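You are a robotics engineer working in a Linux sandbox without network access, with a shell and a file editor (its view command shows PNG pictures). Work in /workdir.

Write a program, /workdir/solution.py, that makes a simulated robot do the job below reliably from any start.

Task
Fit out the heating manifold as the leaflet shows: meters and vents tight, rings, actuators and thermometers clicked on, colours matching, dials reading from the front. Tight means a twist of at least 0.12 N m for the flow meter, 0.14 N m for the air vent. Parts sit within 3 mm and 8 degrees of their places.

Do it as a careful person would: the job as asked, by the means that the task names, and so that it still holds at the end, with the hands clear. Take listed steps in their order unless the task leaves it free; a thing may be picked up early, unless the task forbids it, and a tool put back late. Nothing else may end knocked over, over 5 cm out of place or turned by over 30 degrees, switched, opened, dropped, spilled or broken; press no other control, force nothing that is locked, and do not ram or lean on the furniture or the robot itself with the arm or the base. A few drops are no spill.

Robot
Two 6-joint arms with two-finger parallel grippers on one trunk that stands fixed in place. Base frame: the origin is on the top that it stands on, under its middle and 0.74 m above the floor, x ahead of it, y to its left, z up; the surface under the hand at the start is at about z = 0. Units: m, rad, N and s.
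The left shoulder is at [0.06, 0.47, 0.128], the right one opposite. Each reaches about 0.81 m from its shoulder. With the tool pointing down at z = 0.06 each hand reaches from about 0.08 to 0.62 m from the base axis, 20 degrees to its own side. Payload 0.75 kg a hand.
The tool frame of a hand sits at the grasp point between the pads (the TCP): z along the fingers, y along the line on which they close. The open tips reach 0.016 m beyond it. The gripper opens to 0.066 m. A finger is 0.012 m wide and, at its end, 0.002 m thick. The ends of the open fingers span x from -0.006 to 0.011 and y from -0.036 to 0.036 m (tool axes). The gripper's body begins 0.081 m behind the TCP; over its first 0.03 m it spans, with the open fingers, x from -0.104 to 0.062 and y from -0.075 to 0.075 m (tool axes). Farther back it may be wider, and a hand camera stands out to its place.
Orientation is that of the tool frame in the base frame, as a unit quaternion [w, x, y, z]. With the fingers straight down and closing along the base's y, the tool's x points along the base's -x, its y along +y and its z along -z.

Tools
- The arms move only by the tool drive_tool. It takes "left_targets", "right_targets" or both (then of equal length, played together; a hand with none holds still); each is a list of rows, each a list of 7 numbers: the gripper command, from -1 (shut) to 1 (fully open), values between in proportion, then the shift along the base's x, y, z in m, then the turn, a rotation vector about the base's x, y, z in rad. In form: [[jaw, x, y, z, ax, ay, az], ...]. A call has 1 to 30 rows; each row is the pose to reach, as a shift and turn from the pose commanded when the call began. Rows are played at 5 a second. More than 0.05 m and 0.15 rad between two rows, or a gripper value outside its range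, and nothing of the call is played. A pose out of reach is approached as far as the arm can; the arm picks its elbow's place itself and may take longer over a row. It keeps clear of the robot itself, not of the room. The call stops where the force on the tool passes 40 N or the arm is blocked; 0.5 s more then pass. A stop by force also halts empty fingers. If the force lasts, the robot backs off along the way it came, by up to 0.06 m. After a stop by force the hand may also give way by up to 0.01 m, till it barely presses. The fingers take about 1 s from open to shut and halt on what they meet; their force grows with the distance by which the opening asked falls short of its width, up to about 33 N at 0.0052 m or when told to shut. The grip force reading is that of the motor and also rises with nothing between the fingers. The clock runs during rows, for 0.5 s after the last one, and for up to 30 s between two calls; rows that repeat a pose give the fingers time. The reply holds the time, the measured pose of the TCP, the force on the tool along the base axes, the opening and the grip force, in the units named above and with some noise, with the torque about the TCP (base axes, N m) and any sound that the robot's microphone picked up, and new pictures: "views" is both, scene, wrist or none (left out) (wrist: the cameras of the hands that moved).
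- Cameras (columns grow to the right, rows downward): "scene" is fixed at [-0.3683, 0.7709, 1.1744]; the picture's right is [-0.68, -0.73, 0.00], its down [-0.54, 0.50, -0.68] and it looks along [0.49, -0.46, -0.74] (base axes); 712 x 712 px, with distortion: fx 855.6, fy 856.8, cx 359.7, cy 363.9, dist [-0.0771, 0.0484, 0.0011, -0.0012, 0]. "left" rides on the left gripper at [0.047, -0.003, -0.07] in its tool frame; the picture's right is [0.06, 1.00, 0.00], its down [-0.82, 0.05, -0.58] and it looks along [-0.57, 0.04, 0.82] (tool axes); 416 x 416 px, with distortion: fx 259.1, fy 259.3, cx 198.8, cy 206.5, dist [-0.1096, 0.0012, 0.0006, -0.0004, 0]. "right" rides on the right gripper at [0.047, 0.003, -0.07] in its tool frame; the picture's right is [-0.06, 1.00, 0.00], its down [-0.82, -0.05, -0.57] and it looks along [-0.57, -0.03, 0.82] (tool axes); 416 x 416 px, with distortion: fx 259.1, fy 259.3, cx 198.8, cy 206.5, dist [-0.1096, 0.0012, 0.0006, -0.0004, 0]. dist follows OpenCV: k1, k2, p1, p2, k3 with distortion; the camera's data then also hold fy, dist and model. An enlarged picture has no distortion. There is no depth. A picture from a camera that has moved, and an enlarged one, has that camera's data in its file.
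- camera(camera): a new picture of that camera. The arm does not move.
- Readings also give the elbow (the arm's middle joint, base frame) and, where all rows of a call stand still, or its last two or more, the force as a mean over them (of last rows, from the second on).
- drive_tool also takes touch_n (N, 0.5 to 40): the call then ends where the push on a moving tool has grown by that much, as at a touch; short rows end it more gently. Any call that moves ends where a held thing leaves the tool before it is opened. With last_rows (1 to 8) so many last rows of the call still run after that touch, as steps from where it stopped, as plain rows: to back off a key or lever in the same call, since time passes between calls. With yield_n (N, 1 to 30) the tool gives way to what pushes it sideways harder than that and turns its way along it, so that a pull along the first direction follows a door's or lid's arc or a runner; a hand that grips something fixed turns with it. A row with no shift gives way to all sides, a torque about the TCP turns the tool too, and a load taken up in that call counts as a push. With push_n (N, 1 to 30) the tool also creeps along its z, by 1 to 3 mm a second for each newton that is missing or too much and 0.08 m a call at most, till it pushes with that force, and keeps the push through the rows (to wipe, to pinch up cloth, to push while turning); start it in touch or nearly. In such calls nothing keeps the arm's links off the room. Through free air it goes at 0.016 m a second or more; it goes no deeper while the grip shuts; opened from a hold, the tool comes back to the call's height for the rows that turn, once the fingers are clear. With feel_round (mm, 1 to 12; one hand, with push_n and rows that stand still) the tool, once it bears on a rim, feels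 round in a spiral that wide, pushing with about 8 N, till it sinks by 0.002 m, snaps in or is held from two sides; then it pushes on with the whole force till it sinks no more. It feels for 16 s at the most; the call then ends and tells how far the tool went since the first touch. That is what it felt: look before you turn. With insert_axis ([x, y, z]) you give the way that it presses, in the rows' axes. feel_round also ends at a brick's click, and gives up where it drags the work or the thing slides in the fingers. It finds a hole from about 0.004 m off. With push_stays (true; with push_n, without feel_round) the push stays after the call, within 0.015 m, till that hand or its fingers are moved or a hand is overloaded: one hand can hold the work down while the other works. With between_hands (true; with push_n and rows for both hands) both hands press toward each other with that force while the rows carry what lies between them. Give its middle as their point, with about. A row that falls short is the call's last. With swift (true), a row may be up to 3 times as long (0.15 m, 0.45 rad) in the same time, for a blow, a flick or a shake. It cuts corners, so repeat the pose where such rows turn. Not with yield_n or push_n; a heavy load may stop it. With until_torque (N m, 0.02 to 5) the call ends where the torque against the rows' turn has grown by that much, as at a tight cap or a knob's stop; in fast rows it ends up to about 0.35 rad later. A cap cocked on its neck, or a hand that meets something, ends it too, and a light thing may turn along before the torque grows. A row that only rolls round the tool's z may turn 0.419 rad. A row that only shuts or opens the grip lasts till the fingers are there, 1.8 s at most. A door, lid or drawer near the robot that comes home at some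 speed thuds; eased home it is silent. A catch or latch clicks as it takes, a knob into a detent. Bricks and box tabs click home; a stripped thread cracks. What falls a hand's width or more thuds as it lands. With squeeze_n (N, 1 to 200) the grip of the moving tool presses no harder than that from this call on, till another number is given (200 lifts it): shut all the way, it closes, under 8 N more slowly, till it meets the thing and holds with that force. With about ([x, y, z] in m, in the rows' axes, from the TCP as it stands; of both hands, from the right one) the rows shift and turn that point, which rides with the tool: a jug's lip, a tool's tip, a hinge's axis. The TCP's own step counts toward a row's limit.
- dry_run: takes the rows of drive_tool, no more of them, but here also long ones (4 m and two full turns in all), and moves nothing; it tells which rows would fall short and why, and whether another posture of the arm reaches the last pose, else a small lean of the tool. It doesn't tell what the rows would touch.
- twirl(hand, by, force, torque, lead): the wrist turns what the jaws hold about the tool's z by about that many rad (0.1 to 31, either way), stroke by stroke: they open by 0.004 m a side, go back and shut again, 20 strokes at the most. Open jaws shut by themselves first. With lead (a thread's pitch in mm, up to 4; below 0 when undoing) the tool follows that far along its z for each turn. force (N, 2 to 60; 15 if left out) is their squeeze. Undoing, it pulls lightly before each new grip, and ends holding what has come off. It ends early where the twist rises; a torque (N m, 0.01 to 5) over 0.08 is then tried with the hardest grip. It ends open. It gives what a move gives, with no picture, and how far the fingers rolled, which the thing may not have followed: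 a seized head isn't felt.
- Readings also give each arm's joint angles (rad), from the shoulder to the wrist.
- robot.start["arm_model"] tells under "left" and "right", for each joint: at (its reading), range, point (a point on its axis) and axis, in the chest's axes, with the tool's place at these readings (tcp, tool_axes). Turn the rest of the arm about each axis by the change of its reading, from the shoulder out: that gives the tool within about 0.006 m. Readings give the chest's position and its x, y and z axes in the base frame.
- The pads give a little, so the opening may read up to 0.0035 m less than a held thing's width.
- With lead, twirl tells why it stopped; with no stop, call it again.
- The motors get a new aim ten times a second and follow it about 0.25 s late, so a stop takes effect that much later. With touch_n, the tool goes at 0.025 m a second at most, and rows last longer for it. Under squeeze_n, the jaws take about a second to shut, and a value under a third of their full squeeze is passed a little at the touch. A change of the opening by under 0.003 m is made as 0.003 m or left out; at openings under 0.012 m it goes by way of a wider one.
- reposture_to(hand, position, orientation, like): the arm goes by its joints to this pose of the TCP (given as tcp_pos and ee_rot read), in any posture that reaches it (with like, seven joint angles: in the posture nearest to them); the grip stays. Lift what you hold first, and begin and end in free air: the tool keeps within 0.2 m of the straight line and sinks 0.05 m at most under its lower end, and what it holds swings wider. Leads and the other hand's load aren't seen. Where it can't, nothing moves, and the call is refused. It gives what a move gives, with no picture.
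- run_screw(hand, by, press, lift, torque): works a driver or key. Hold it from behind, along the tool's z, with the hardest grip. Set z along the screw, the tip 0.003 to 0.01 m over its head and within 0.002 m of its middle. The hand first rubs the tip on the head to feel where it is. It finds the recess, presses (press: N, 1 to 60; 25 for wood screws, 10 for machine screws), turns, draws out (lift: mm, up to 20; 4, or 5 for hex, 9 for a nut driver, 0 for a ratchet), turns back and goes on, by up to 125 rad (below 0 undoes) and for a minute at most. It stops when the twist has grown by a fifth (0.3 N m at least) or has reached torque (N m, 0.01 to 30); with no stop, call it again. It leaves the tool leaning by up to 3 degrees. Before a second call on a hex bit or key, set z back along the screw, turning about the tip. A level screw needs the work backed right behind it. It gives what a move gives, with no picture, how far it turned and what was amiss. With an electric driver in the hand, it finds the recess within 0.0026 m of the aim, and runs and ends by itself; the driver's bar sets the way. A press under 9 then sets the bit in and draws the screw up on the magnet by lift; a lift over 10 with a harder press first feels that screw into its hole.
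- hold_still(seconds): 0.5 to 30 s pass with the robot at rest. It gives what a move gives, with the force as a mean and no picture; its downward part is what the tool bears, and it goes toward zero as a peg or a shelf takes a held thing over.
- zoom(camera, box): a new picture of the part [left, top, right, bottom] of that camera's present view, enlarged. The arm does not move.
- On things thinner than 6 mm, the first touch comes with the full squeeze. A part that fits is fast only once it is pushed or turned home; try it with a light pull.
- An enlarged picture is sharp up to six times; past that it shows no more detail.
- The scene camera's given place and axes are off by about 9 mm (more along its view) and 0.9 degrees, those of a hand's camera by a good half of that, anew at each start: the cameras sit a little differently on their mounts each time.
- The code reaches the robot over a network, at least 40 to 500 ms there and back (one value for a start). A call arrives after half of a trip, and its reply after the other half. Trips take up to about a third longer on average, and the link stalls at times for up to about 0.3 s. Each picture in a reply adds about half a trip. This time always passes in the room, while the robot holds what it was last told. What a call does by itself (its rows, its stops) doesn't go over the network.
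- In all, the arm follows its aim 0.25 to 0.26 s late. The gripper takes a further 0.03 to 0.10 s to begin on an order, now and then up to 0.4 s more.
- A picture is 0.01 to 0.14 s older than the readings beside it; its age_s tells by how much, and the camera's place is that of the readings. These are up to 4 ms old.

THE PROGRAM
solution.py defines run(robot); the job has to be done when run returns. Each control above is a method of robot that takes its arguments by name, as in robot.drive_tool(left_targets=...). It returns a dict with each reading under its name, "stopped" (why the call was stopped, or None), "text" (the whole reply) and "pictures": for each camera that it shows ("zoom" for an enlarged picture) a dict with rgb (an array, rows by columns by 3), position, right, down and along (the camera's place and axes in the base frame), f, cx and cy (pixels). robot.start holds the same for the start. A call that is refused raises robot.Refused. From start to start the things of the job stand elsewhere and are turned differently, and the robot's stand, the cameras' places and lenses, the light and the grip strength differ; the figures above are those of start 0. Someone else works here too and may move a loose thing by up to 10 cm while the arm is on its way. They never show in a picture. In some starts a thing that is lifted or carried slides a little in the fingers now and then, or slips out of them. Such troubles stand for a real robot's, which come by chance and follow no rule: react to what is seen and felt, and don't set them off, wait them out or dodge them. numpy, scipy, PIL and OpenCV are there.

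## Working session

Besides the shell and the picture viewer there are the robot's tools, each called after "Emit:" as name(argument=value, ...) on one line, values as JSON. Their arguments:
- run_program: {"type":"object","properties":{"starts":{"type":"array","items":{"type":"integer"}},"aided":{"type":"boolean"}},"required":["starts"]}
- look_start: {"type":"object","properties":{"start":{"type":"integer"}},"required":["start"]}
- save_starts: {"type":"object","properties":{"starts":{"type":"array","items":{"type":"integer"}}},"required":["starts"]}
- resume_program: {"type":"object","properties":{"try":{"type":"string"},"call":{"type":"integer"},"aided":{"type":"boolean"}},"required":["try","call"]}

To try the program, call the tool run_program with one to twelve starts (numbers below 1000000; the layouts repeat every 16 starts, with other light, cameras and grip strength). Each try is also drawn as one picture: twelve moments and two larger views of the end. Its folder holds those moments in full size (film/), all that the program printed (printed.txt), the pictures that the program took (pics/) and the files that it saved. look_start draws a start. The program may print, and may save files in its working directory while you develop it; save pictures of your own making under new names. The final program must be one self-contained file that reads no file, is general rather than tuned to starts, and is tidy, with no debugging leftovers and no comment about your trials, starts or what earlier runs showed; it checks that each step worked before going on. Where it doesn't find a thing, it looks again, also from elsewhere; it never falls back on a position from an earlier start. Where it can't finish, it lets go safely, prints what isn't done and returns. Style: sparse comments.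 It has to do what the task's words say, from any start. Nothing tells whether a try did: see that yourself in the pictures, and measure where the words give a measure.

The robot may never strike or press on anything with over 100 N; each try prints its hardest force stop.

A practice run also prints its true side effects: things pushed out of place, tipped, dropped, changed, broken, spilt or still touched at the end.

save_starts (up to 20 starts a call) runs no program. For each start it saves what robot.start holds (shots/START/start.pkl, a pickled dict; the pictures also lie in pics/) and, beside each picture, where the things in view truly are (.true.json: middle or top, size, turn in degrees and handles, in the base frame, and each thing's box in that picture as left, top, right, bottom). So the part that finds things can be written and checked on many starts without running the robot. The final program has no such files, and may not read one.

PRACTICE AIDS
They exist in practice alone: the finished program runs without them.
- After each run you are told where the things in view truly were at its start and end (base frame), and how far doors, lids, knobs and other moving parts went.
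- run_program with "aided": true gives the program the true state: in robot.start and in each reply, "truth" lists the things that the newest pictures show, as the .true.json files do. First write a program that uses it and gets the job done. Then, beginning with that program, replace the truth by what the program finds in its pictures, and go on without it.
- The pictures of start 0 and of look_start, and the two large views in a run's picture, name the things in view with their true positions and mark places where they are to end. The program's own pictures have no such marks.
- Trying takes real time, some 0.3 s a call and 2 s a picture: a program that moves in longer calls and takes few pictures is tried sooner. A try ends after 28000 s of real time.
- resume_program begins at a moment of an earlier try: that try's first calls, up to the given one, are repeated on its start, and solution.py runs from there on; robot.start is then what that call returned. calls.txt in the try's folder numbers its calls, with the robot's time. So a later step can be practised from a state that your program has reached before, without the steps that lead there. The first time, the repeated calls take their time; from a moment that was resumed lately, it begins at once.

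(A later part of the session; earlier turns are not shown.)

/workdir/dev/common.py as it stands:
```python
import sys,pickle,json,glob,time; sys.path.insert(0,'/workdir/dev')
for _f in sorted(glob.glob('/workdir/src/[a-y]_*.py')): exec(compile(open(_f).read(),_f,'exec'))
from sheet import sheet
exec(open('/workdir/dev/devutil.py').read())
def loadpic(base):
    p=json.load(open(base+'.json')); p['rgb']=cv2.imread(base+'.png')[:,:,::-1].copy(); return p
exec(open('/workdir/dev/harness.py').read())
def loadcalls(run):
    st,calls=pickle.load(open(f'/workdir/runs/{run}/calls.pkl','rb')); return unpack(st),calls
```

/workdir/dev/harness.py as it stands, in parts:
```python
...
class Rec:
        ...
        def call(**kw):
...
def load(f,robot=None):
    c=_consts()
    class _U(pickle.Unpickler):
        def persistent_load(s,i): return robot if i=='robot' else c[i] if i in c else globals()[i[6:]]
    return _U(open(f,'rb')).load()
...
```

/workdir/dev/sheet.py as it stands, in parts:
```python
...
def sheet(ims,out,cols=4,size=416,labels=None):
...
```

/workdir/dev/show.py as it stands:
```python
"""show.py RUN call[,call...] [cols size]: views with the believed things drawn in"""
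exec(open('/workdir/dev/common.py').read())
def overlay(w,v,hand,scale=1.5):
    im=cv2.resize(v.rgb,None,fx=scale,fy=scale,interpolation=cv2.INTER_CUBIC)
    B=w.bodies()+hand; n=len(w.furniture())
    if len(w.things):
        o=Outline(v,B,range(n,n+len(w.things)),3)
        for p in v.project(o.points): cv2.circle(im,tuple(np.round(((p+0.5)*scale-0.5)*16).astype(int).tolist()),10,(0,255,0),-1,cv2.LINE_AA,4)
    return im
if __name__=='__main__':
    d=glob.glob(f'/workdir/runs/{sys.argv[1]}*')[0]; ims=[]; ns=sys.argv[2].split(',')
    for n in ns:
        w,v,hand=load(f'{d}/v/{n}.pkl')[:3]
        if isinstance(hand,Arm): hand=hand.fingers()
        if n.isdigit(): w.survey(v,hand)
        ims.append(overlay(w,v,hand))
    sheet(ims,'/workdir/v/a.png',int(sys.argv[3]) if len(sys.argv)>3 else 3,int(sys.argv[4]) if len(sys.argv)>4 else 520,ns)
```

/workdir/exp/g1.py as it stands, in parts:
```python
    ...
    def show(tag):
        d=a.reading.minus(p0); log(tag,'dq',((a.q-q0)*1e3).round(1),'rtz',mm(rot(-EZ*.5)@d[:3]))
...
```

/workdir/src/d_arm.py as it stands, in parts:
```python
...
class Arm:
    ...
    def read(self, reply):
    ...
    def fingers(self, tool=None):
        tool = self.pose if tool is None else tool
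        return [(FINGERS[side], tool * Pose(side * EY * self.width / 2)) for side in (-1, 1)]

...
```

Emit:
run_program(starts=[0,1,2,4,5,7,8,9,10,12,13,14], aided=true)

```text
start 0: the program ran to its end; ended at 261 s after 140 calls; force stops 0; side effects: none; picture: runs/027_start0/film.png
truly, at the start (base frame, m): lock collar middle [0.21, 0.491, 0.006], turned 7.0 degrees; lock collar middle [0.506, 0.5, 0.006], turned 38.0 degrees; lock collar middle [0.073, 0.188, 0.006], turned 140.0 degrees; lock collar middle [0.163, 0.338, 0.006], turned -123.0 degrees; flow meter middle [0.337, 0.561, 0.05], turned -77.0 degrees; valve adapter ring middle [0.129, -0.108, 0.006], turned -89.0 degrees; yellow actuator middle [0.168, -0.322, 0.021], turned -29.0 degrees; flow meter middle [0.349, 0.509, 0.05], turned -77.0 degrees; valve adapter ring middle [0.177, -0.246, 0.006], turned -111.0 degrees; green actuator middle [0.405, -0.174, 0.026], turned -85.0 degrees; flow meter middle [0.36, 0.457, 0.05], turned -77.0 degrees; valve adapter ring middle [0.328, -0.179, 0.006], turned -124.0 degrees; orange actuator middle [0.446, -0.318, 0.026], turned -118.0 degrees; flow meter middle [0.372, 0.406, 0.05], turned -77.0 degrees; valve adapter ring middle [0.25, -0.255, 0.006], turned -63.0 degrees; purple actuator middle [0.47, -0.181, 0.026], turned -75.0 degrees
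truly, at the end (base frame, m): lock collar middle [0.21, 0.491, 0.006], turned 7.0 degrees; lock collar middle [0.073, 0.188, 0.006], turned 140.0 degrees; flow meter middle [0.337, 0.561, 0.05], turned -77.0 degrees; valve adapter ring middle [0.129, -0.108, 0.006], turned -89.0 degrees; yellow actuator middle [0.168, -0.322, 0.021], turned -29.0 degrees; flow meter middle [0.348, 0.509, 0.05], turned -77.0 degrees; valve adapter ring middle [0.177, -0.246, 0.006], turned -111.0 degrees; green actuator middle [0.405, -0.174, 0.026], turned -85.0 degrees; flow meter middle [0.36, 0.457, 0.05], turned -77.0 degrees; valve adapter ring middle [0.328, -0.179, 0.006], turned -124.0 degrees; orange actuator middle [0.446, -0.318, 0.026], turned -118.0 degrees; flow meter middle [0.372, 0.406, 0.05], turned -77.0 degrees; valve adapter ring middle [0.25, -0.255, 0.006], turned -63.0 degrees; purple actuator middle [0.47, -0.181, 0.026], turned -75.0 degrees; air vent middle [0.278, 0.547, 0.047], turned -77.0 degrees; red thermometer middle [0.355, 0.205, 0.078], turned -91.0 degrees
calls 140 pics 60 sim 260s real 307s cpu 34s mishaps 0

start 1: the program ran to its end; ended at 1540 s after 1131 calls; force stops 0; side effects: none; picture: runs/027_start1/film.png
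truly, at the start (base frame, m): lock collar middle [0.201, 0.228, 0.006], turned -72.0 degrees; lock collar middle [0.142, -0.04, 0.006], turned 150.0 degrees; lock collar middle [0.181, 0.465, 0.006], turned 98.0 degrees; lock collar middle [0.159, 0.371, 0.006], turned 152.0 degrees; flow meter middle [0.403, 0.392, 0.05], turned -91.0 degrees; valve adapter ring middle [0.166, -0.173, 0.006], turned -106.0 degrees; yellow actuator middle [0.127, -0.296, 0.026], turned -128.0 degrees; flow meter middle [0.402, 0.339, 0.05], turned -91.0 degrees; valve adapter ring middle [0.222, -0.308, 0.006], turned -74.0 degrees; green actuator middle [0.38, -0.289, 0.021], turned -179.0 degrees; flow meter middle [0.401, 0.286, 0.05], turned -91.0 degrees; valve adapter ring middle [0.31, -0.27, 0.006], turned -71.0 degrees; orange actuator middle [0.226, -0.427, 0.026], turned -98.0 degrees; flow meter middle [0.4, 0.233, 0.05], turned -91.0 degrees; valve adapter ring middle [0.309, -0.329, 0.006], turned -75.0 degrees; purple actuator middle [0.334, -0.406, 0.026], turned -87.0 degrees
truly, at the end (base frame, m): lock collar middle [0.355, -0.062, 0.09], turned 106.0 degrees; lock collar middle [0.355, -0.118, 0.09], turned 165.0 degrees; lock collar middle [0.355, 0.048, 0.09], turned 8.0 degrees; lock collar middle [0.354, -0.008, 0.09], turned 61.0 degrees; flow meter middle [0.355, 0.048, 0.092], turned -167.0 degrees; yellow actuator middle [0.27, 0.047, 0.092], turned 143.0 degrees; flow meter middle [0.355, -0.008, 0.092], turned -123.0 degrees; green actuator middle [0.27, -0.007, 0.092], turned 62.0 degrees; flow meter middle [0.355, -0.062, 0.092], turned -92.0 degrees; orange actuator middle [0.27, -0.063, 0.092], turned -53.0 degrees; flow meter middle [0.355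, -0.118, 0.092], turned -122.0 degrees; purple actuator middle [0.27, -0.118, 0.092], turned -41.0 degrees; air vent middle [0.27, -0.173, 0.089], turned 158.0 degrees; red thermometer middle [0.355, 0.105, 0.078], turned -90.0 degrees; air vent middle [0.355, -0.173, 0.089], turned -151.0 degrees; blue thermometer middle [0.27, 0.105, 0.078], turned -90.0 degrees
calls 1131 pics 205 sim 1540s real 1631s cpu 115s mishaps 0

start 2: the program ran to its end; ended at 2134 s after 1448 calls; force stops 0; side effects: none; picture: runs/027_start2/film.png
truly, at the start (base frame, m): lock collar middle [0.263, 0.373, 0.006], turned 156.0 degrees; lock collar middle [0.259, 0.27, 0.006], turned -166.0 degrees; lock collar middle [0.196, 0.245, 0.006], turned -73.0 degrees; lock collar middle [0.189, 0.533, 0.006], turned 108.0 degrees; flow meter middle [0.414, 0.468, 0.05], turned -91.0 degrees; valve adapter ring middle [0.178, -0.217, 0.006], turned -99.0 degrees; yellow actuator middle [0.13, -0.296, 0.026], turned -125.0 degrees; flow meter middle [0.414, 0.415, 0.05], turned -91.0 degrees; valve adapter ring middle [0.276, -0.345, 0.006], turned -88.0 degrees; green actuator middle [0.376, -0.217, 0.021], turned 11.0 degrees; flow meter middle [0.413, 0.362, 0.05], turned -91.0 degrees; valve adapter ring middle [0.269, -0.21, 0.006], turned -80.0 degrees; orange actuator middle [0.372, -0.404, 0.021], turned 59.0 degrees; flow meter middle [0.412, 0.309, 0.05], turned -91.0 degrees; valve adapter ring middle [0.305, -0.275, 0.006], turned -110.0 degrees; purple actuator middle [0.393, -0.29, 0.026], turned -105.0 degrees
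truly, at the end (base frame, m): lock collar middle [0.355, 0.043, 0.09], turned 66.0 degrees; lock collar middle [0.355, -0.068, 0.09], turned -92.0 degrees; lock collar middle [0.355, -0.012, 0.09], turned -164.0 degrees; lock collar middle [0.355, 0.098, 0.09], turned 3.0 degrees; flow meter middle [0.355, 0.098, 0.092], turned 165.0 degrees; yellow actuator middle [0.27, 0.098, 0.092], turned -140.0 degrees; flow meter middle [0.355, 0.043, 0.092], turned 90.0 degrees; green actuator middle [0.27, 0.043, 0.092], turned -45.0 degrees; flow meter middle [0.355, -0.012, 0.092], turned 90.0 degrees; orange actuator middle [0.27, -0.012, 0.092], turned 60.0 degrees; flow meter middle [0.355, -0.067, 0.092], turned 44.0 degrees; purple actuator middle [0.27, -0.067, 0.092], turned -76.0 degrees; air vent middle [0.353, 0.469, 0.047], turned -91.0 degrees; red thermometer middle [0.355, 0.155, 0.078], turned -91.0 degrees; air vent middle [0.355, -0.123, 0.089], turned 60.0 degrees; blue thermometer middle [0.27, 0.155, 0.078], turned -90.0 degrees
calls 1448 pics 386 sim 2134s real 2074s cpu 194s mishaps 10 NOT DONE air vent on the return bar

start 4: the program ran to its end; ended at 1915 s after 1177 calls; force stops 0; side effects: none; picture: runs/027_start4/film.png
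truly, at the start (base frame, m): lock collar middle [0.524, 0.462, 0.006], turned 42.0 degrees; lock collar middle [0.173, 0.29, 0.006], turned 76.0 degrees; lock collar middle [0.191, 0.146, 0.006], turned 160.0 degrees; lock collar middle [0.061, 0.308, 0.006], turned -129.0 degrees; flow meter middle [0.357, 0.435, 0.05], turned -108.0 degrees; valve adapter ring middle [0.167, -0.209, 0.006], turned -96.0 degrees; yellow actuator middle [0.209, -0.406, 0.026], turned -97.0 degrees; flow meter middle [0.341, 0.384, 0.05], turned -108.0 degrees; valve adapter ring middle [0.189, -0.314, 0.006], turned -115.0 degrees; green actuator middle [0.377, -0.279, 0.026], turned -78.0 degrees; flow meter middle [0.325, 0.334, 0.05], turned -108.0 degrees; valve adapter ring middle [0.314, -0.287, 0.006], turned -86.0 degrees; orange actuator middle [0.37, -0.438, 0.026], turned -108.0 degrees; flow meter middle [0.308, 0.284, 0.05], turned -108.0 degrees; valve adapter ring middle [0.317, -0.361, 0.006], turned -72.0 degrees; purple actuator middle [0.46, -0.374, 0.026], turned -75.0 degrees
truly, at the end (base frame, m): lock collar middle [0.355, 0.048, 0.09], turned -48.0 degrees; lock collar middle [0.355, -0.063, 0.09], turned -74.0 degrees; lock collar middle [0.355, -0.117, 0.09], turned 25.0 degrees; lock collar middle [0.355, -0.008, 0.09], turned -71.0 degrees; flow meter middle [0.355, 0.048, 0.092], turned 149.0 degrees; yellow actuator middle [0.27, 0.047, 0.092], turned -157.0 degrees; flow meter middle [0.355, -0.008, 0.092], turned 86.0 degrees; green actuator middle [0.27, -0.008, 0.092], turned -49.0 degrees; flow meter middle [0.355, -0.063, 0.092], turned 132.0 degrees; orange actuator middle [0.27, -0.063, 0.092], turned -48.0 degrees; flow meter middle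 [0.355, -0.117, 0.092], turned -73.0 degrees; purple actuator middle [0.27, -0.118, 0.092], turned -30.0 degrees; air vent middle [0.27, -0.173, 0.089], turned 152.0 degrees; red thermometer middle [0.355, 0.105, 0.078], turned -90.0 degrees; air vent middle [0.355, -0.173, 0.089], turned -168.0 degrees; blue thermometer middle [0.27, 0.105, 0.078], turned -90.0 degrees
calls 1177 pics 234 sim 1914s real 1887s cpu 122s mishaps 1

start 5: the program ran to its end; ended at 1658 s after 1177 calls; force stops 0; side effects: none; picture: runs/027_start5/film.png
truly, at the start (base frame, m): lock collar middle [0.237, 0.46, 0.006], turned -151.0 degrees; lock collar middle [0.195, 0.359, 0.006], turned -134.0 degrees; lock collar middle [0.144, 0.296, 0.006], turned -20.0 degrees; flow meter middle [0.392, 0.378, 0.05], turned -99.0 degrees; valve adapter ring middle [0.134, -0.265, 0.006], turned -74.0 degrees; yellow actuator middle [0.226, -0.41, 0.021], turned -179.0 degrees; flow meter middle [0.384, 0.325, 0.05], turned -99.0 degrees; valve adapter ring middle [0.154, -0.333, 0.006], turned -91.0 degrees; green actuator middle [0.389, -0.255, 0.026], turned -84.0 degrees; flow meter middle [0.376, 0.273, 0.05], turned -99.0 degrees; valve adapter ring middle [0.245, -0.273, 0.006], turned -136.0 degrees; orange actuator middle [0.419, -0.411, 0.026], turned -81.0 degrees; flow meter middle [0.369, 0.22, 0.05], turned -99.0 degrees; valve adapter ring middle [0.272, -0.344, 0.006], turned -101.0 degrees; purple actuator middle [0.319, -0.407, 0.026], turned -68.0 degrees; air vent middle [0.333, 0.387, 0.047], turned -99.0 degrees
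truly, at the end (base frame, m): lock collar middle [0.355, 0.048, 0.09], turned 120.0 degrees; lock collar middle [0.355, -0.007, 0.09], turned 135.0 degrees; lock collar middle [0.355, -0.063, 0.09], turned 159.0 degrees; lock collar middle [0.355, -0.117, 0.09], turned 2.0 degrees; flow meter middle [0.355, 0.048, 0.092], turned -173.0 degrees; yellow actuator middle [0.27, 0.047, 0.092], turned -136.0 degrees; flow meter middle [0.355, -0.007, 0.092], turned -113.0 degrees; green actuator middle [0.27, -0.008, 0.092], turned -114.0 degrees; flow meter middle [0.355, -0.063, 0.092], turned 141.0 degrees; orange actuator middle [0.27, -0.062, 0.092], turned 9.0 degrees; flow meter middle [0.355, -0.117, 0.092], turned -106.0 degrees; purple actuator middle [0.27, -0.118, 0.092], turned -22.0 degrees; air vent middle [0.27, -0.173, 0.089], turned 162.0 degrees; red thermometer middle [0.355, 0.105, 0.078], turned -90.0 degrees; air vent middle [0.355, -0.173, 0.089], turned -144.0 degrees; blue thermometer middle [0.27, 0.105, 0.078], turned -91.0 degrees
calls 1177 pics 213 sim 1658s real 1704s cpu 123s mishaps 0

start 7: the program ran to its end; ended at 1502 s after 1170 calls; force stops 0; side effects: none; picture: runs/027_start7/film.png
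truly, at the start (base frame, m): lock collar middle [0.141, 0.104, 0.006], turned 6.0 degrees; lock collar middle [0.558, 0.39, 0.006], turned 94.0 degrees; lock collar middle [0.52, 0.313, 0.006], turned 45.0 degrees; lock collar middle [0.181, -0.088, 0.006], turned 168.0 degrees; flow meter middle [0.4, 0.386, 0.05], turned -101.0 degrees; valve adapter ring middle [0.204, -0.289, 0.006], turned -122.0 degrees; yellow actuator middle [0.223, -0.454, 0.026], turned -86.0 degrees; flow meter middle [0.389, 0.334, 0.05], turned -101.0 degrees; valve adapter ring middle [0.099, -0.322, 0.006], turned -64.0 degrees; green actuator middle [0.402, -0.285, 0.026], turned -79.0 degrees; flow meter middle [0.379, 0.282, 0.05], turned -101.0 degrees; valve adapter ring middle [0.277, -0.268, 0.006], turned -76.0 degrees; orange actuator middle [0.307, -0.412, 0.026], turned -79.0 degrees; flow meter middle [0.369, 0.23, 0.05], turned -101.0 degrees; valve adapter ring middle [0.29, -0.348, 0.006], turned -89.0 degrees; purple actuator middle [0.473, -0.324, 0.026], turned -80.0 degrees
truly, at the end (base frame, m): lock collar middle [0.355, -0.063, 0.09], turned 50.0 degrees; lock collar middle [0.355, 0.048, 0.09], turned 5.0 degrees; lock collar middle [0.355, -0.008, 0.09], turned -75.0 degrees; lock collar middle [0.355, -0.118, 0.09], turned -161.0 degrees; flow meter middle [0.355, 0.048, 0.092], turned 177.0 degrees; yellow actuator middle [0.27, 0.047, 0.092], turned -111.0 degrees; flow meter middle [0.355, -0.008, 0.092], turned -110.0 degrees; green actuator middle [0.27, -0.007, 0.092], turned -49.0 degrees; flow meter middle [0.355, -0.063, 0.092], turned 155.0 degrees; orange actuator middle [0.27, -0.062, 0.092], turned -34.0 degrees; flow meter middle [0.355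, -0.118, 0.092], turned -86.0 degrees; purple actuator middle [0.27, -0.117, 0.092], turned -35.0 degrees; air vent middle [0.27, -0.173, 0.089], turned -176.0 degrees; red thermometer middle [0.355, 0.105, 0.078], turned -91.0 degrees; air vent middle [0.355, -0.173, 0.089], turned -143.0 degrees; blue thermometer middle [0.27, 0.105, 0.078], turned -91.0 degrees
calls 1170 pics 229 sim 1501s real 1610s cpu 125s mishaps 2

start 8: the program ran to its end; ended at 1588 s after 1088 calls; force stops 0; side effects: none; picture: runs/027_start8/film.png
truly, at the start (base frame, m): lock collar middle [0.339, 0.302, 0.006], turned 61.0 degrees; lock collar middle [0.181, 0.197, 0.006], turned 52.0 degrees; lock collar middle [0.439, 0.423, 0.006], turned 6.0 degrees; lock collar middle [0.129, 0.012, 0.006], turned -141.0 degrees; flow meter middle [0.364, 0.548, 0.05], turned -99.0 degrees; valve adapter ring middle [0.189, -0.168, 0.006], turned 174.0 degrees; yellow actuator middle [0.139, -0.326, 0.026], turned -108.0 degrees; flow meter middle [0.356, 0.495, 0.05], turned -99.0 degrees; valve adapter ring middle [0.128, -0.131, 0.006], turned -60.0 degrees; green actuator middle [0.367, -0.16, 0.026], turned -99.0 degrees; flow meter middle [0.347, 0.443, 0.05], turned -99.0 degrees; valve adapter ring middle [0.292, -0.157, 0.006], turned -105.0 degrees; orange actuator middle [0.307, -0.318, 0.026], turned -101.0 degrees; flow meter middle [0.339, 0.39, 0.05], turned -99.0 degrees; valve adapter ring middle [0.24, -0.258, 0.006], turned -106.0 degrees; purple actuator middle [0.383, -0.275, 0.021], turned 177.0 degrees
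truly, at the end (base frame, m): lock collar middle [0.355, 0.092, 0.09], turned 15.0 degrees; lock collar middle [0.355, 0.038, 0.09], turned 24.0 degrees; lock collar middle [0.355, 0.148, 0.09], turned 141.0 degrees; lock collar middle [0.355, -0.018, 0.09], turned -35.0 degrees; flow meter middle [0.355, 0.148, 0.092], turned 143.0 degrees; yellow actuator middle [0.27, 0.147, 0.092], turned -63.0 degrees; flow meter middle [0.355, 0.092, 0.092], turned 99.0 degrees; green actuator middle [0.27, 0.092, 0.092], turned -83.0 degrees; flow meter middle [0.355, 0.038, 0.092], turned 80.0 degrees; orange actuator middle [0.27, 0.037, 0.092], turned -71.0 degrees; flow meter middle [0.355, -0.018, 0.092], turned -129.0 degrees; purple actuator middle [0.27, -0.017, 0.092], turned 61.0 degrees; air vent middle [0.27, -0.073, 0.089], turned -144.0 degrees; red thermometer middle [0.355, 0.205, 0.078], turned -91.0 degrees; air vent middle [0.355, -0.073, 0.089], turned 162.0 degrees; blue thermometer middle [0.27, 0.205, 0.078], turned -90.0 degrees
calls 1088 pics 213 sim 1587s real 1624s cpu 107s mishaps 0

start 9: the program ran to its end; ended at 1934 s after 1288 calls; force stops 0; side effects: none; picture: runs/027_start9/film.png
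truly, at the start (base frame, m): lock collar middle [0.027, 0.254, 0.006], turned -130.0 degrees; lock collar middle [0.275, 0.22, 0.006], turned 87.0 degrees; lock collar middle [0.162, 0.147, 0.006], turned 173.0 degrees; lock collar middle [0.202, 0.463, 0.006], turned 153.0 degrees; flow meter middle [0.42, 0.414, 0.05], turned -76.0 degrees; valve adapter ring middle [0.172, -0.259, 0.006], turned -89.0 degrees; yellow actuator middle [0.139, -0.323, 0.026], turned -66.0 degrees; flow meter middle [0.433, 0.363, 0.05], turned -76.0 degrees; valve adapter ring middle [0.236, -0.29, 0.006], turned -116.0 degrees; green actuator middle [0.366, -0.276, 0.026], turned -76.0 degrees; flow meter middle [0.447, 0.311, 0.05], turned -76.0 degrees; valve adapter ring middle [0.303, -0.254, 0.006], turned -92.0 degrees; orange actuator middle [0.299, -0.47, 0.021], turned 61.0 degrees; flow meter middle [0.46, 0.26, 0.05], turned -76.0 degrees; valve adapter ring middle [0.308, -0.349, 0.006], turned -110.0 degrees; purple actuator middle [0.392, -0.394, 0.026], turned -121.0 degrees
truly, at the end (base frame, m): lock collar middle [0.355, -0.007, 0.09], turned -132.0 degrees; lock collar middle [0.355, -0.063, 0.09], turned 87.0 degrees; lock collar middle [0.355, -0.118, 0.09], turned -171.0 degrees; lock collar middle [0.355, 0.048, 0.09], turned 63.0 degrees; flow meter middle [0.355, 0.048, 0.092], turned -150.0 degrees; yellow actuator middle [0.27, 0.048, 0.092], turned -141.0 degrees; flow meter middle [0.355, -0.007, 0.092], turned -119.0 degrees; green actuator middle [0.27, -0.007, 0.092], turned -45.0 degrees; flow meter middle [0.355, -0.062, 0.092], turned -71.0 degrees; orange actuator middle [0.27, -0.062, 0.092], turned 63.0 degrees; flow meter middle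 [0.355, -0.117, 0.092], turned -120.0 degrees; purple actuator middle [0.27, -0.117, 0.092], turned -76.0 degrees; air vent middle [0.27, -0.173, 0.089], turned -160.0 degrees; red thermometer middle [0.355, 0.105, 0.078], turned -90.0 degrees; air vent middle [0.355, -0.173, 0.089], turned -137.0 degrees; blue thermometer middle [0.27, 0.105, 0.078], turned -90.0 degrees
calls 1288 pics 270 sim 1934s real 1899s cpu 129s mishaps 3

start 10: the program ran to its end; ended at 1465 s after 1115 calls; force stops 0; side effects: none; picture: runs/027_start10/film.png
truly, at the start (base frame, m): lock collar middle [0.132, 0.29, 0.006], turned 100.0 degrees; lock collar middle [0.151, 0.08, 0.006], turned 166.0 degrees; lock collar middle [0.239, 0.393, 0.006], turned 17.0 degrees; lock collar middle [0.428, 0.162, 0.006], turned -99.0 degrees; flow meter middle [0.417, 0.499, 0.05], turned -87.0 degrees; valve adapter ring middle [0.143, -0.109, 0.006], turned -58.0 degrees; yellow actuator middle [0.262, -0.39, 0.026], turned -94.0 degrees; flow meter middle [0.42, 0.446, 0.05], turned -87.0 degrees; valve adapter ring middle [0.168, -0.301, 0.006], turned -51.0 degrees; green actuator middle [0.447, -0.21, 0.026], turned -61.0 degrees; flow meter middle [0.422, 0.393, 0.05], turned -87.0 degrees; valve adapter ring middle [0.307, -0.205, 0.006], turned -89.0 degrees; orange actuator middle [0.42, -0.401, 0.026], turned -86.0 degrees; flow meter middle [0.425, 0.34, 0.05], turned -87.0 degrees; valve adapter ring middle [0.298, -0.281, 0.006], turned 94.0 degrees; purple actuator middle [0.426, -0.318, 0.026], turned -89.0 degrees
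truly, at the end (base frame, m): lock collar middle [0.355, 0.042, 0.09], turned 55.0 degrees; lock collar middle [0.355, -0.067, 0.09], turned 166.0 degrees; lock collar middle [0.354, 0.098, 0.09], turned -58.0 degrees; lock collar middle [0.355, -0.013, 0.09], turned -55.0 degrees; flow meter middle [0.355, 0.098, 0.092], turned 169.0 degrees; yellow actuator middle [0.27, 0.098, 0.092], turned -49.0 degrees; flow meter middle [0.355, 0.043, 0.092], turned -111.0 degrees; green actuator middle [0.27, 0.043, 0.092], turned -32.0 degrees; flow meter middle [0.355, -0.012, 0.092], turned -148.0 degrees; orange actuator middle [0.27, -0.012, 0.092], turned -42.0 degrees; flow meter middle [0.355, -0.067, 0.092], turned 168.0 degrees; purple actuator middle [0.27, -0.067, 0.092], turned -63.0 degrees; air vent middle [0.27, -0.123, 0.089], turned -170.0 degrees; red thermometer middle [0.355, 0.155, 0.078], turned -94.0 degrees; air vent middle [0.355, -0.123, 0.089], turned -156.0 degrees; blue thermometer middle [0.27, 0.155, 0.078], turned -90.0 degrees
calls 1115 pics 191 sim 1465s real 1558s cpu 103s mishaps 2

start 12: the program ran to its end; ended at 1870 s after 1224 calls; force stops 0; side effects: none; picture: runs/027_start12/film.png
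truly, at the start (base frame, m): lock collar middle [0.429, 0.314, 0.006], turned 157.0 degrees; lock collar middle [0.436, 0.501, 0.006], turned 114.0 degrees; lock collar middle [0.187, 0.393, 0.006], turned -11.0 degrees; lock collar middle [0.166, 0.275, 0.006], turned 2.0 degrees; flow meter middle [0.32, 0.404, 0.05], turned -83.0 degrees; valve adapter ring middle [0.247, -0.252, 0.006], turned -82.0 degrees; yellow actuator middle [0.23, -0.455, 0.026], turned -115.0 degrees; flow meter middle [0.326, 0.352, 0.05], turned -83.0 degrees; valve adapter ring middle [0.181, -0.357, 0.006], turned 108.0 degrees; green actuator middle [0.404, -0.25, 0.026], turned -76.0 degrees; flow meter middle [0.333, 0.299, 0.05], turned -83.0 degrees; valve adapter ring middle [0.36, -0.319, 0.006], turned -117.0 degrees; orange actuator middle [0.447, -0.329, 0.021], turned -60.0 degrees; flow meter middle [0.339, 0.247, 0.05], turned -83.0 degrees; valve adapter ring middle [0.26, -0.312, 0.006], turned -98.0 degrees; purple actuator middle [0.307, -0.404, 0.026], turned -105.0 degrees
truly, at the end (base frame, m): lock collar middle [0.355, -0.063, 0.09], turned 172.0 degrees; lock collar middle [0.355, 0.048, 0.09], turned 7.0 degrees; lock collar middle [0.355, -0.008, 0.09], turned -117.0 degrees; lock collar middle [0.355, -0.117, 0.09], turned 152.0 degrees; flow meter middle [0.355, 0.048, 0.092], turned 171.0 degrees; yellow actuator middle [0.27, 0.048, 0.092], turned -160.0 degrees; flow meter middle [0.355, -0.007, 0.092], turned -127.0 degrees; green actuator middle [0.27, -0.007, 0.092], turned -91.0 degrees; flow meter middle [0.355, -0.062, 0.092], turned -78.0 degrees; orange actuator middle [0.27, -0.062, 0.092], turned 45.0 degrees; flow meter middle [0.355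, -0.117, 0.092], turned -112.0 degrees; purple actuator middle [0.27, -0.117, 0.092], turned -62.0 degrees; air vent middle [0.27, -0.173, 0.089], turned -175.0 degrees; red thermometer middle [0.355, 0.105, 0.078], turned -90.0 degrees; air vent middle [0.355, -0.173, 0.089], turned -143.0 degrees; blue thermometer middle [0.27, 0.105, 0.078], turned -90.0 degrees
calls 1224 pics 244 sim 1870s real 1879s cpu 134s mishaps 1

start 13: the program ran to its end; ended at 1490 s after 1177 calls; force stops 0; side effects: none; picture: runs/027_start13/film.png
truly, at the start (base frame, m): lock collar middle [0.44, 0.226, 0.006], turned 83.0 degrees; lock collar middle [0.468, 0.572, 0.006], turned 81.0 degrees; lock collar middle [0.388, 0.631, 0.006], turned -78.0 degrees; lock collar middle [0.431, 0.483, 0.006], turned -88.0 degrees; flow meter middle [0.34, 0.523, 0.05], turned -94.0 degrees; valve adapter ring middle [0.197, -0.185, 0.006], turned -94.0 degrees; yellow actuator middle [0.179, -0.318, 0.026], turned -89.0 degrees; flow meter middle [0.337, 0.47, 0.05], turned -94.0 degrees; valve adapter ring middle [0.223, -0.258, 0.006], turned -96.0 degrees; green actuator middle [0.431, -0.171, 0.026], turned -117.0 degrees; flow meter middle [0.333, 0.417, 0.05], turned -94.0 degrees; valve adapter ring middle [0.288, -0.188, 0.006], turned -109.0 degrees; orange actuator middle [0.271, -0.36, 0.026], turned -115.0 degrees; flow meter middle [0.33, 0.364, 0.05], turned -94.0 degrees; valve adapter ring middle [0.313, -0.26, 0.006], turned -109.0 degrees; purple actuator middle [0.464, -0.245, 0.026], turned -54.0 degrees
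truly, at the end (base frame, m): lock collar middle [0.354, -0.017, 0.09], turned 113.0 degrees; lock collar middle [0.354, 0.093, 0.09], turned -53.0 degrees; lock collar middle [0.355, 0.148, 0.09], turned 164.0 degrees; lock collar middle [0.356, 0.037, 0.09], turned 153.0 degrees; flow meter middle [0.355, 0.148, 0.092], turned 166.0 degrees; yellow actuator middle [0.27, 0.148, 0.092], turned -107.0 degrees; flow meter middle [0.355, 0.093, 0.092], turned 101.0 degrees; green actuator middle [0.27, 0.092, 0.092], turned -108.0 degrees; flow meter middle [0.355, 0.037, 0.092], turned -152.0 degrees; orange actuator middle [0.27, 0.038, 0.092], turned -85.0 degrees; flow meter middle [0.355, -0.017, 0.092], turned 26.0 degrees; purple actuator middle [0.27, -0.017, 0.092], turned -24.0 degrees; air vent middle [0.27, -0.073, 0.089], turned -48.0 degrees; red thermometer middle [0.355, 0.205, 0.078], turned -90.0 degrees; air vent middle [0.355, -0.073, 0.089], turned -176.0 degrees; blue thermometer middle [0.27, 0.205, 0.078], turned -90.0 degrees
calls 1177 pics 235 sim 1490s real 1612s cpu 115s mishaps 1

start 14: the program ran to its end; ended at 1888 s after 1292 calls; force stops 0; side effects: none; picture: runs/027_start14/film.png
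truly, at the start (base frame, m): lock collar middle [0.25, 0.434, 0.006], turned 3.0 degrees; lock collar middle [0.136, 0.193, 0.006], turned -180.0 degrees; lock collar middle [0.463, 0.15, 0.006], turned 161.0 degrees; lock collar middle [0.103, 0.343, 0.006], turned -121.0 degrees; flow meter middle [0.489, 0.399, 0.05], turned -95.0 degrees; valve adapter ring middle [0.14, -0.255, 0.006], turned -117.0 degrees; yellow actuator middle [0.161, -0.344, 0.021], turned 145.0 degrees; flow meter middle [0.484, 0.347, 0.05], turned -95.0 degrees; valve adapter ring middle [0.238, -0.328, 0.006], turned -124.0 degrees; green actuator middle [0.382, -0.264, 0.026], turned -76.0 degrees; flow meter middle [0.48, 0.294, 0.05], turned -95.0 degrees; valve adapter ring middle [0.316, -0.288, 0.006], turned -80.0 degrees; orange actuator middle [0.354, -0.466, 0.021], turned -175.0 degrees; flow meter middle [0.475, 0.241, 0.05], turned -95.0 degrees; valve adapter ring middle [0.241, -0.256, 0.006], turned -74.0 degrees; purple actuator middle [0.422, -0.376, 0.026], turned -112.0 degrees
truly, at the end (base frame, m): lock collar middle [0.355, 0.048, 0.09], turned -72.0 degrees; lock collar middle [0.355, -0.062, 0.09], turned 16.0 degrees; lock collar middle [0.355, -0.118, 0.09], turned 54.0 degrees; lock collar middle [0.355, -0.008, 0.09], turned 134.0 degrees; flow meter middle [0.355, 0.048, 0.092], turned -169.0 degrees; yellow actuator middle [0.27, 0.048, 0.092], turned -109.0 degrees; flow meter middle [0.355, -0.008, 0.092], turned 100.0 degrees; green actuator middle [0.27, -0.008, 0.092], turned -60.0 degrees; flow meter middle [0.355, -0.062, 0.092], turned 145.0 degrees; orange actuator middle [0.27, -0.063, 0.092], turned 17.0 degrees; flow meter middle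 [0.355, -0.118, 0.092], turned -109.0 degrees; purple actuator middle [0.27, -0.118, 0.092], turned -66.0 degrees; air vent middle [0.27, -0.173, 0.089], turned 161.0 degrees; red thermometer middle [0.355, 0.105, 0.078], turned -91.0 degrees; air vent middle [0.355, -0.173, 0.089], turned -121.0 degrees; blue thermometer middle [0.27, 0.105, 0.078], turned -90.0 degrees
calls 1292 pics 288 sim 1888s real 1938s cpu 160s mishaps 7
```

```bash
cd /workdir; for s in 1 2 4 5 7 8 9 10 12 13 14; do echo == $s; grep -E "PRINT|STOPPED|REFUSED|HEARD (thud|crack)|HEARD [^s]" runs/027_start$s/log.txt | cut -c1-170; done; sed -n '/===== red/,$p' runs/027_start0/log.txt | grep -v -E "settle|sight" | cut -c1-150
```

```text
== 1
== 2
[553 706s] PRINT Trying again after: the air vent is not where it was seen
[565 722s] PRINT Trying again after: the air vent is not where it was seen
[717 910s] PRINT Trying again after: the air vent is not where it was seen
[762 998s] PRINT Trying again after: the air vent is not where it was seen
[790 1050s] PRINT Trying again after: the air vent is not where it was seen
[838 1146s] PRINT Trying again after: the air vent is not where it was seen
[867 1199s] PRINT Trying again after: the air vent is not where it was seen
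[915 1295s] PRINT Trying again after: the air vent is not where it was seen
[999 1469s] PRINT Trying again after: the air vent is not where it was seen
[1031 1524s] PRINT Trying again after: the air vent is not where it was seen
[1448 2134s] PRINT Not done: air vent on the return bar
== 4
[869 1358s] PRINT Trying again after: the lock collar is not where it was seen
== 5
== 7
[617 780s] PRINT Trying again after: the air vent on the supply bar is not in its place
[625 792s] PRINT Trying again after: the air vent is not where it was seen
== 8
== 9
[965 1440s] PRINT Trying again after: the fingers did not close on the lock collar
[980 1458s] PRINT Trying again after: the fingers did not close on the lock collar
[995 1477s] PRINT Trying again after: the fingers did not close on the lock collar
== 10
[544 708s] PRINT Trying again after: the air vent on the supply bar is not in its place
[983 1280s] STOPPED: stopped in row 6 (right hand): the held thing left the tool; the commanded pose is now the measured one
[983 1280s] PRINT Trying again after: stopped in row 6 (right hand): the held thing left the tool; the commanded pose is now the measured one
== 12
[977 1467s] PRINT Trying again after: the adapter ring is not where it was seen
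== 13
[1006 1253s] STOPPED: stopped in row 4 (right hand): the held thing left the tool; the commanded pose is now the measured one
[1006 1253s] PRINT Trying again after: stopped in row 4 (right hand): the held thing left the tool; the commanded pose is now the measured one
== 14
[1051 1497s] PRINT Trying again after: the yellow actuator is not where it was seen
[1060 1512s] PRINT Trying again after: the yellow actuator is not where it was seen
[1069 1528s] PRINT Trying again after: the yellow actuator is not where it was seen
[1078 1544s] PRINT Trying again after: the yellow actuator is not where it was seen
[1087 1559s] PRINT Trying again after: the yellow actuator is not where it was seen
[1096 1574s] PRINT Trying again after: the yellow actuator is not where it was seen
[1114 1603s] PRINT Trying again after: the fingers did not close on the yellow actuator
[1115 1605s] STOPPED: stopped in row 2 (right hand): the held thing left the tool; the commanded pose is now the measured one
[71 152s] ===== red thermometer on the supply bar real 191
[71 152s] -- fetch
[71 152s] choose red thermometer@[324.8 427.2   7. ] tilt 0 L [327.  426.   47.5] yaw 330 tilt 0 q [ 0.12 -0.18  2.42 -0.01  0.87 -0.41]
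[74 156s]    dial 0.0
[74 156s]    dial -2.0
[77 163s]    shut 37.5
[78 165s] -- deliver
[81 168s]    dial 0.0
[81 168s]    hold ['333/0.89', '337/0.90'] change [-0.2 -0.   0.3  0.  -0.   0. ] slant 0.0 w 37.5 
[81 168s]    insert [374.9 187.2  61.4] L [376.5 186.6 101.6] yaw 340 tilt 0 q [ 0.75  0.19  1.75 -0.01  1.16  0.4 ]
[87 179s]    bear 3 miss [1.  0.3 1. ] F [ 2.8 -0.7  7.4] origin z 75.0
[88 180s]    bear 12 miss [ 0.1 -0.3 -4.6] F [ 2.8 -1.6  8.6] origin z 68.5
[89 182s]    bear 22 miss [-0.1 -0.3 -1.9] F [ 4.1 -3.6 21. ] origin z 64.5
[90 183s] HEARD snap
[90 183s]    bear 30 miss [-0.1 -0.5 -2.7] F [ 4.9 -3.5 30.8] origin z 59.9
[91 186s]    bear 0 miss [0.1 0.3 0.5] F [ 2.6 -2.   1.3] origin z 60.4
[94 189s]    dial 1.0
[94 189s]    site True 60.9 290/0.97 
[94 189s] -- fasten
[94 189s] done red thermometer on the supply bar
[94 189s] askew 0.41745329251994345
[94 189s] ===== red thermometer on the supply bar real 232
[94 189s] -- fasten
[95 189s]    dial -1.0
[95 189s]    site True 61.0 293/0.97 
[97 194s]    shut 37.2
[99 196s]    twists 22 z 103.3
[102 198s]    dial 1.0
[102 198s]    site True 61.0 289/0.97 
[102 198s] done red thermometer on the supply bar
[102 198s] -- fetch
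[102 198s] choose blue thermometer@[336.4 375.    7.1] tilt 0 L [338.9 375.   47.6] yaw 0 tilt 0 q [ 0.31 -0.11  2.34 -0.01  0.87  0.3 ]
[104 204s]    dial 1.0
[107 209s]    shut 37.0
[108 211s] ===== blue thermometer on the return bar real 254
[108 211s] -- deliver
[111 215s]    dial 0.0
[111 215s]    hold ['344/0.93', '353/0.95'] change [-0.4  0.   0.2  0.  -0.   0. ] slant 0.0 w 37.0 
[111 215s]    insert [289.9 188.3  61.4] L [290.7 186.1 101.8] yaw 290 tilt 0 q [ 0.93  0.02  1.98 -0.01  1.11 -0.31]
[114 221s]    bear 3 miss [ 0.7 -0.3  0.9] F [ 2.3 -0.9  6.8] origin z 74.9
[115 223s]    bear 0 miss [0.1 0.1 0. ] F [ 1.7 -1.3 -1.6] origin z 74.9
[119 226s]    dial 0.0
[119 226s]    site True 75.1 285/0.97 
[119 226s] -- fasten
[120 226s]    dial 1.0
[120 226s]    site True 75.0 285/0.97 
[122 232s]    shut 37.5
[127 237s]    dial -1.0
[127 237s]    site True 75.3 288/0.97 
[133 247s]    bear 15 miss [-1.1  0.8 -4.7] F [ 3.  -3.6 12.5] 
[134 249s] HEARD snap
[134 249s]    bear 28 miss [-1.1  0.4 -5.4] F [ 4.6 -4.5 23.6] 
[135 251s]    bear 0 miss [0.3 0.2 0.2] F [-0.4  0.4  1.6] 
[139 254s]    dial 0.0
[139 254s]    site True 61.1 258/0.98 
[139 254s] done blue thermometer on the return bar
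[140 260s] PRINT Not done: flow meter for purple
[140 260s] PRINT Not done: flow meter for orange
[140 260s] PRINT Not done: flow meter for green
[140 260s] PRINT Not done: flow meter for yellow
[140 260s] PRINT Not done: air vent on the supply bar
[140 260s] PRINT Not done: air vent on the return bar
[140 260s] PRINT Not done: lock collar for purple
[140 260s] PRINT Not done: lock collar for orange
[140 260s] PRINT Not done: lock collar for green
[140 260s] PRINT Not done: lock collar for yellow
[140 260s] PRINT Not done: adapter ring for yellow
[140 260s] PRINT Not done: adapter ring for green
[140 260s] PRINT Not done: adapter ring for orange
[140 260s] PRINT Not done: adapter ring for purple
[140 260s] PRINT Not done: yellow actuator on its valve
[140 260s] PRINT Not done: green actuator on its valve
[140 260s] PRINT Not done: orange actuator on its valve
[140 260s] PRINT Not done: purple actuator on its valve
```

```bash
cd /workdir; export OMP_NUM_THREADS=1 OPENBLAS_NUM_THREADS=1; awk '/^\[(54[0-9]|55[0-9]|56[0-9]|57[0-9]|71[0-9]|76[0-9]) /' runs/027_start2/log.txt | grep -v -E "bear|settle|sight" | cut -c1-150 | head -40; echo; awk '/^\[(61[0-9]|62[0-9]|63[0-9]) /' runs/027_start7/log.txt | grep -v -E "bear|settle|sight" | cut -c1-150| head -30; echo;  awk '/^\[(54[0-9]|55[0-9]) /' runs/027_start10/log.txt | grep -v -E "bear|settle|sight" | cut -c1-150| head -20
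cat > dev/s1.py <<'EOF'
"""s1.py run:call[s|h] ... : plain views with believed things drawn before the survey"""
exec(open('/workdir/dev/show.py').read().split("if __name__")[0])
ims=[];names=[]
for spec in sys.argv[2:]:
    run,n=spec.split(':'); d=load(glob.glob(f'/workdir/runs/{run}/v/{n}.pkl')[0]); w,v,hand=d[:3]
    if isinstance(hand,Arm): hand.held.pose=hand.pose*hand.hold; hand=hand.fingers()
    ims.append(overlay(w,v,hand)); names.append(spec[4:])
sheet(ims,'/workdir/v/a.png',int(sys.argv[1]),500,names)
EOF
python dev/s1.py 3 027_start2:553 027_start2:717 027_start2:762 027_start7:617s 027_start7:625 027_start10:544s
```

```text
[547 698s]    twists 8 8 9 10 13 (10) (12) (12) (18) (18) (27) (29) (30) (48) z 93.2
[550 700s]    site True 59.8 120/0.94 TRUE[0.7 2.7 3.3] tilt 0 z 0.092
[550 700s] done flow meter for yellow
[550 700s] ===== air vent on the supply bar real 747
[550 700s] -- fetch
[550 700s] choose air vent@[355.4 429.2  18.3] tilt 0 L [357.2 427.5  64.8] yaw 315 tilt 0 q [ 0.2  -0.02  2.18 -0.03  0.99 -0.64]
[553 706s]    lose air vent@[355.4 429.2  18.3] tilt 0
[553 706s] PRINT Trying again after: the air vent is not where it was seen
[553 706s] MISHAP w 52.5 L [359.7 431.  111.2] yaw 315 tilt 1 q [ 0.19 -0.1   2.09 -0.03  1.14 -0.66]
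[556 710s] -- fetch
[556 710s] search [('air vent', 1)]
[562 717s]    found air vent@[353.9 430.7  18. ] tilt 0 view 562 range 0.21
[562 717s] searched, missing []
[562 717s] choose air vent@[353.9 430.7  18. ] tilt 0 L [355.7 428.9  64.5] yaw 315 tilt 0 q [ 0.2  -0.03  2.18 -0.03  0.99 -0.65]
[565 722s]    lose air vent@[353.9 430.7  18. ] tilt 0
[565 722s] PRINT Trying again after: the air vent is not where it was seen
[565 722s] MISHAP w 52.5 L [354.1 426.4 104.8] yaw 315 tilt 0 q [ 0.21 -0.1   2.11 -0.03  1.13 -0.64]
[568 728s] -- fetch
[568 728s] search [('air vent', 1)]
[574 734s]    found air vent@[353.7 430.7  18. ] tilt 0 view 574 range 0.21
[574 734s] searched, missing []
[574 734s] choose air vent@[353.7 430.7  18. ] tilt 0 L [353.7 433.2  64.5] yaw 90 tilt 0 q [ 0.19 -0.03  2.19 -0.03  0.98  1.69]
[710 899s]    twists 8 9 8 11 (14) (8) (9) (10) (9) (17) (27) (29) (31) (37) z 109.0
[713 901s]    site True 59.8 132/0.79 
[713 901s] done air vent on the supply bar
[713 901s] ===== air vent on the return bar real 963
[713 901s] -- fetch
[713 901s] choose air vent@[353.5 483.8  18.8] tilt 0 L [356.  483.8  65.3] yaw 0 tilt 0 q [ 0.02 -0.04  2.2  -0.03  0.98 -0.05]
[717 910s]    lose air vent@[353.5 483.8  18.8] tilt 0
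[717 910s] PRINT Trying again after: the air vent is not where it was seen
[717 910s] MISHAP w 51.7 L [355.4 481.6 105.8] yaw 1 tilt 0 q [ 0.02 -0.11  2.13 -0.02  1.13 -0.03]
[762 998s]    lose air vent@[354.7 482.7  17.9] tilt 0
[762 998s] PRINT Trying again after: the air vent is not where it was seen
[762 998s] MISHAP w 51.7 L [358.1 483.2 104.7] yaw 345 tilt 0 q [ 0.02 -0.1   2.12 -0.03  1.13 -0.31]
[765 1003s] -- fetch
[765 1003s] search [('air vent', 1)]

[614 775s]    site True 65.3 105/0.66 
[614 775s] -- fasten
[617 780s]    site False 64.9 97/0.61 
[617 780s]    lose air vent@[ 359.5 -147.2   64.9] tilt 0
[617 780s] PRINT Trying again after: the air vent on the supply bar is not in its place
[617 780s] MISHAP w 36.6 R [ 360.2 -145.7  156.8] yaw 200 tilt 0 q [ 0.77  0.22  1.53  0.04  1.4  -2.73]
[620 784s] -- fetch
[620 784s] search [('air vent', 1)]
[623 789s]    found air vent@[ 359.5 -143.7   58.2] tilt 0 view 623 range 0.19
[623 789s] searched, missing []
[623 789s] choose air vent@[ 359.5 -143.7   58.2] tilt 0 R [ 359.5 -141.2  104.7] yaw 90 tilt 0 q [ 0.78  0.27  1.62  0.04  1.25 -0.8 ]
[625 792s]    lose air vent@[ 359.5 -143.7   58.2] tilt 0
[625 792s] PRINT Trying again after: the air vent is not where it was seen
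[625 792s] MISHAP w 51.5 R [ 360.2 -141.6  147.2] yaw 90 tilt 0 q [ 0.78  0.24  1.53  0.03  1.39 -0.8 ]
[628 796s] -- fetch
[628 796s] search [('air vent', 1)]

[541 702s]    site True 65.1 120/0.71 
[541 702s] -- fasten
[544 708s]    site False 65.1 95/0.53 
[544 708s]    lose air vent@[313.9 -86.9  65.1] tilt 0
[544 708s] PRINT Trying again after: the air vent on the supply bar is not in its place
[544 708s] MISHAP w 36.7 R [312.9 -85.4 157. ] yaw 204 tilt 0 q [ 0.84  0.34  1.35  0.08  1.46 -2.65]
[547 712s] -- fetch
[547 712s] search [('air vent', 1)]
[549 717s]    found air vent@[313.9 -86.7  64.1] tilt 0 view 549 range 0.20
[549 717s] searched, missing []
[549 717s] -- fasten
[552 723s]    site True 64.6 98/0.57 
[554 726s]    shut 26.6
```

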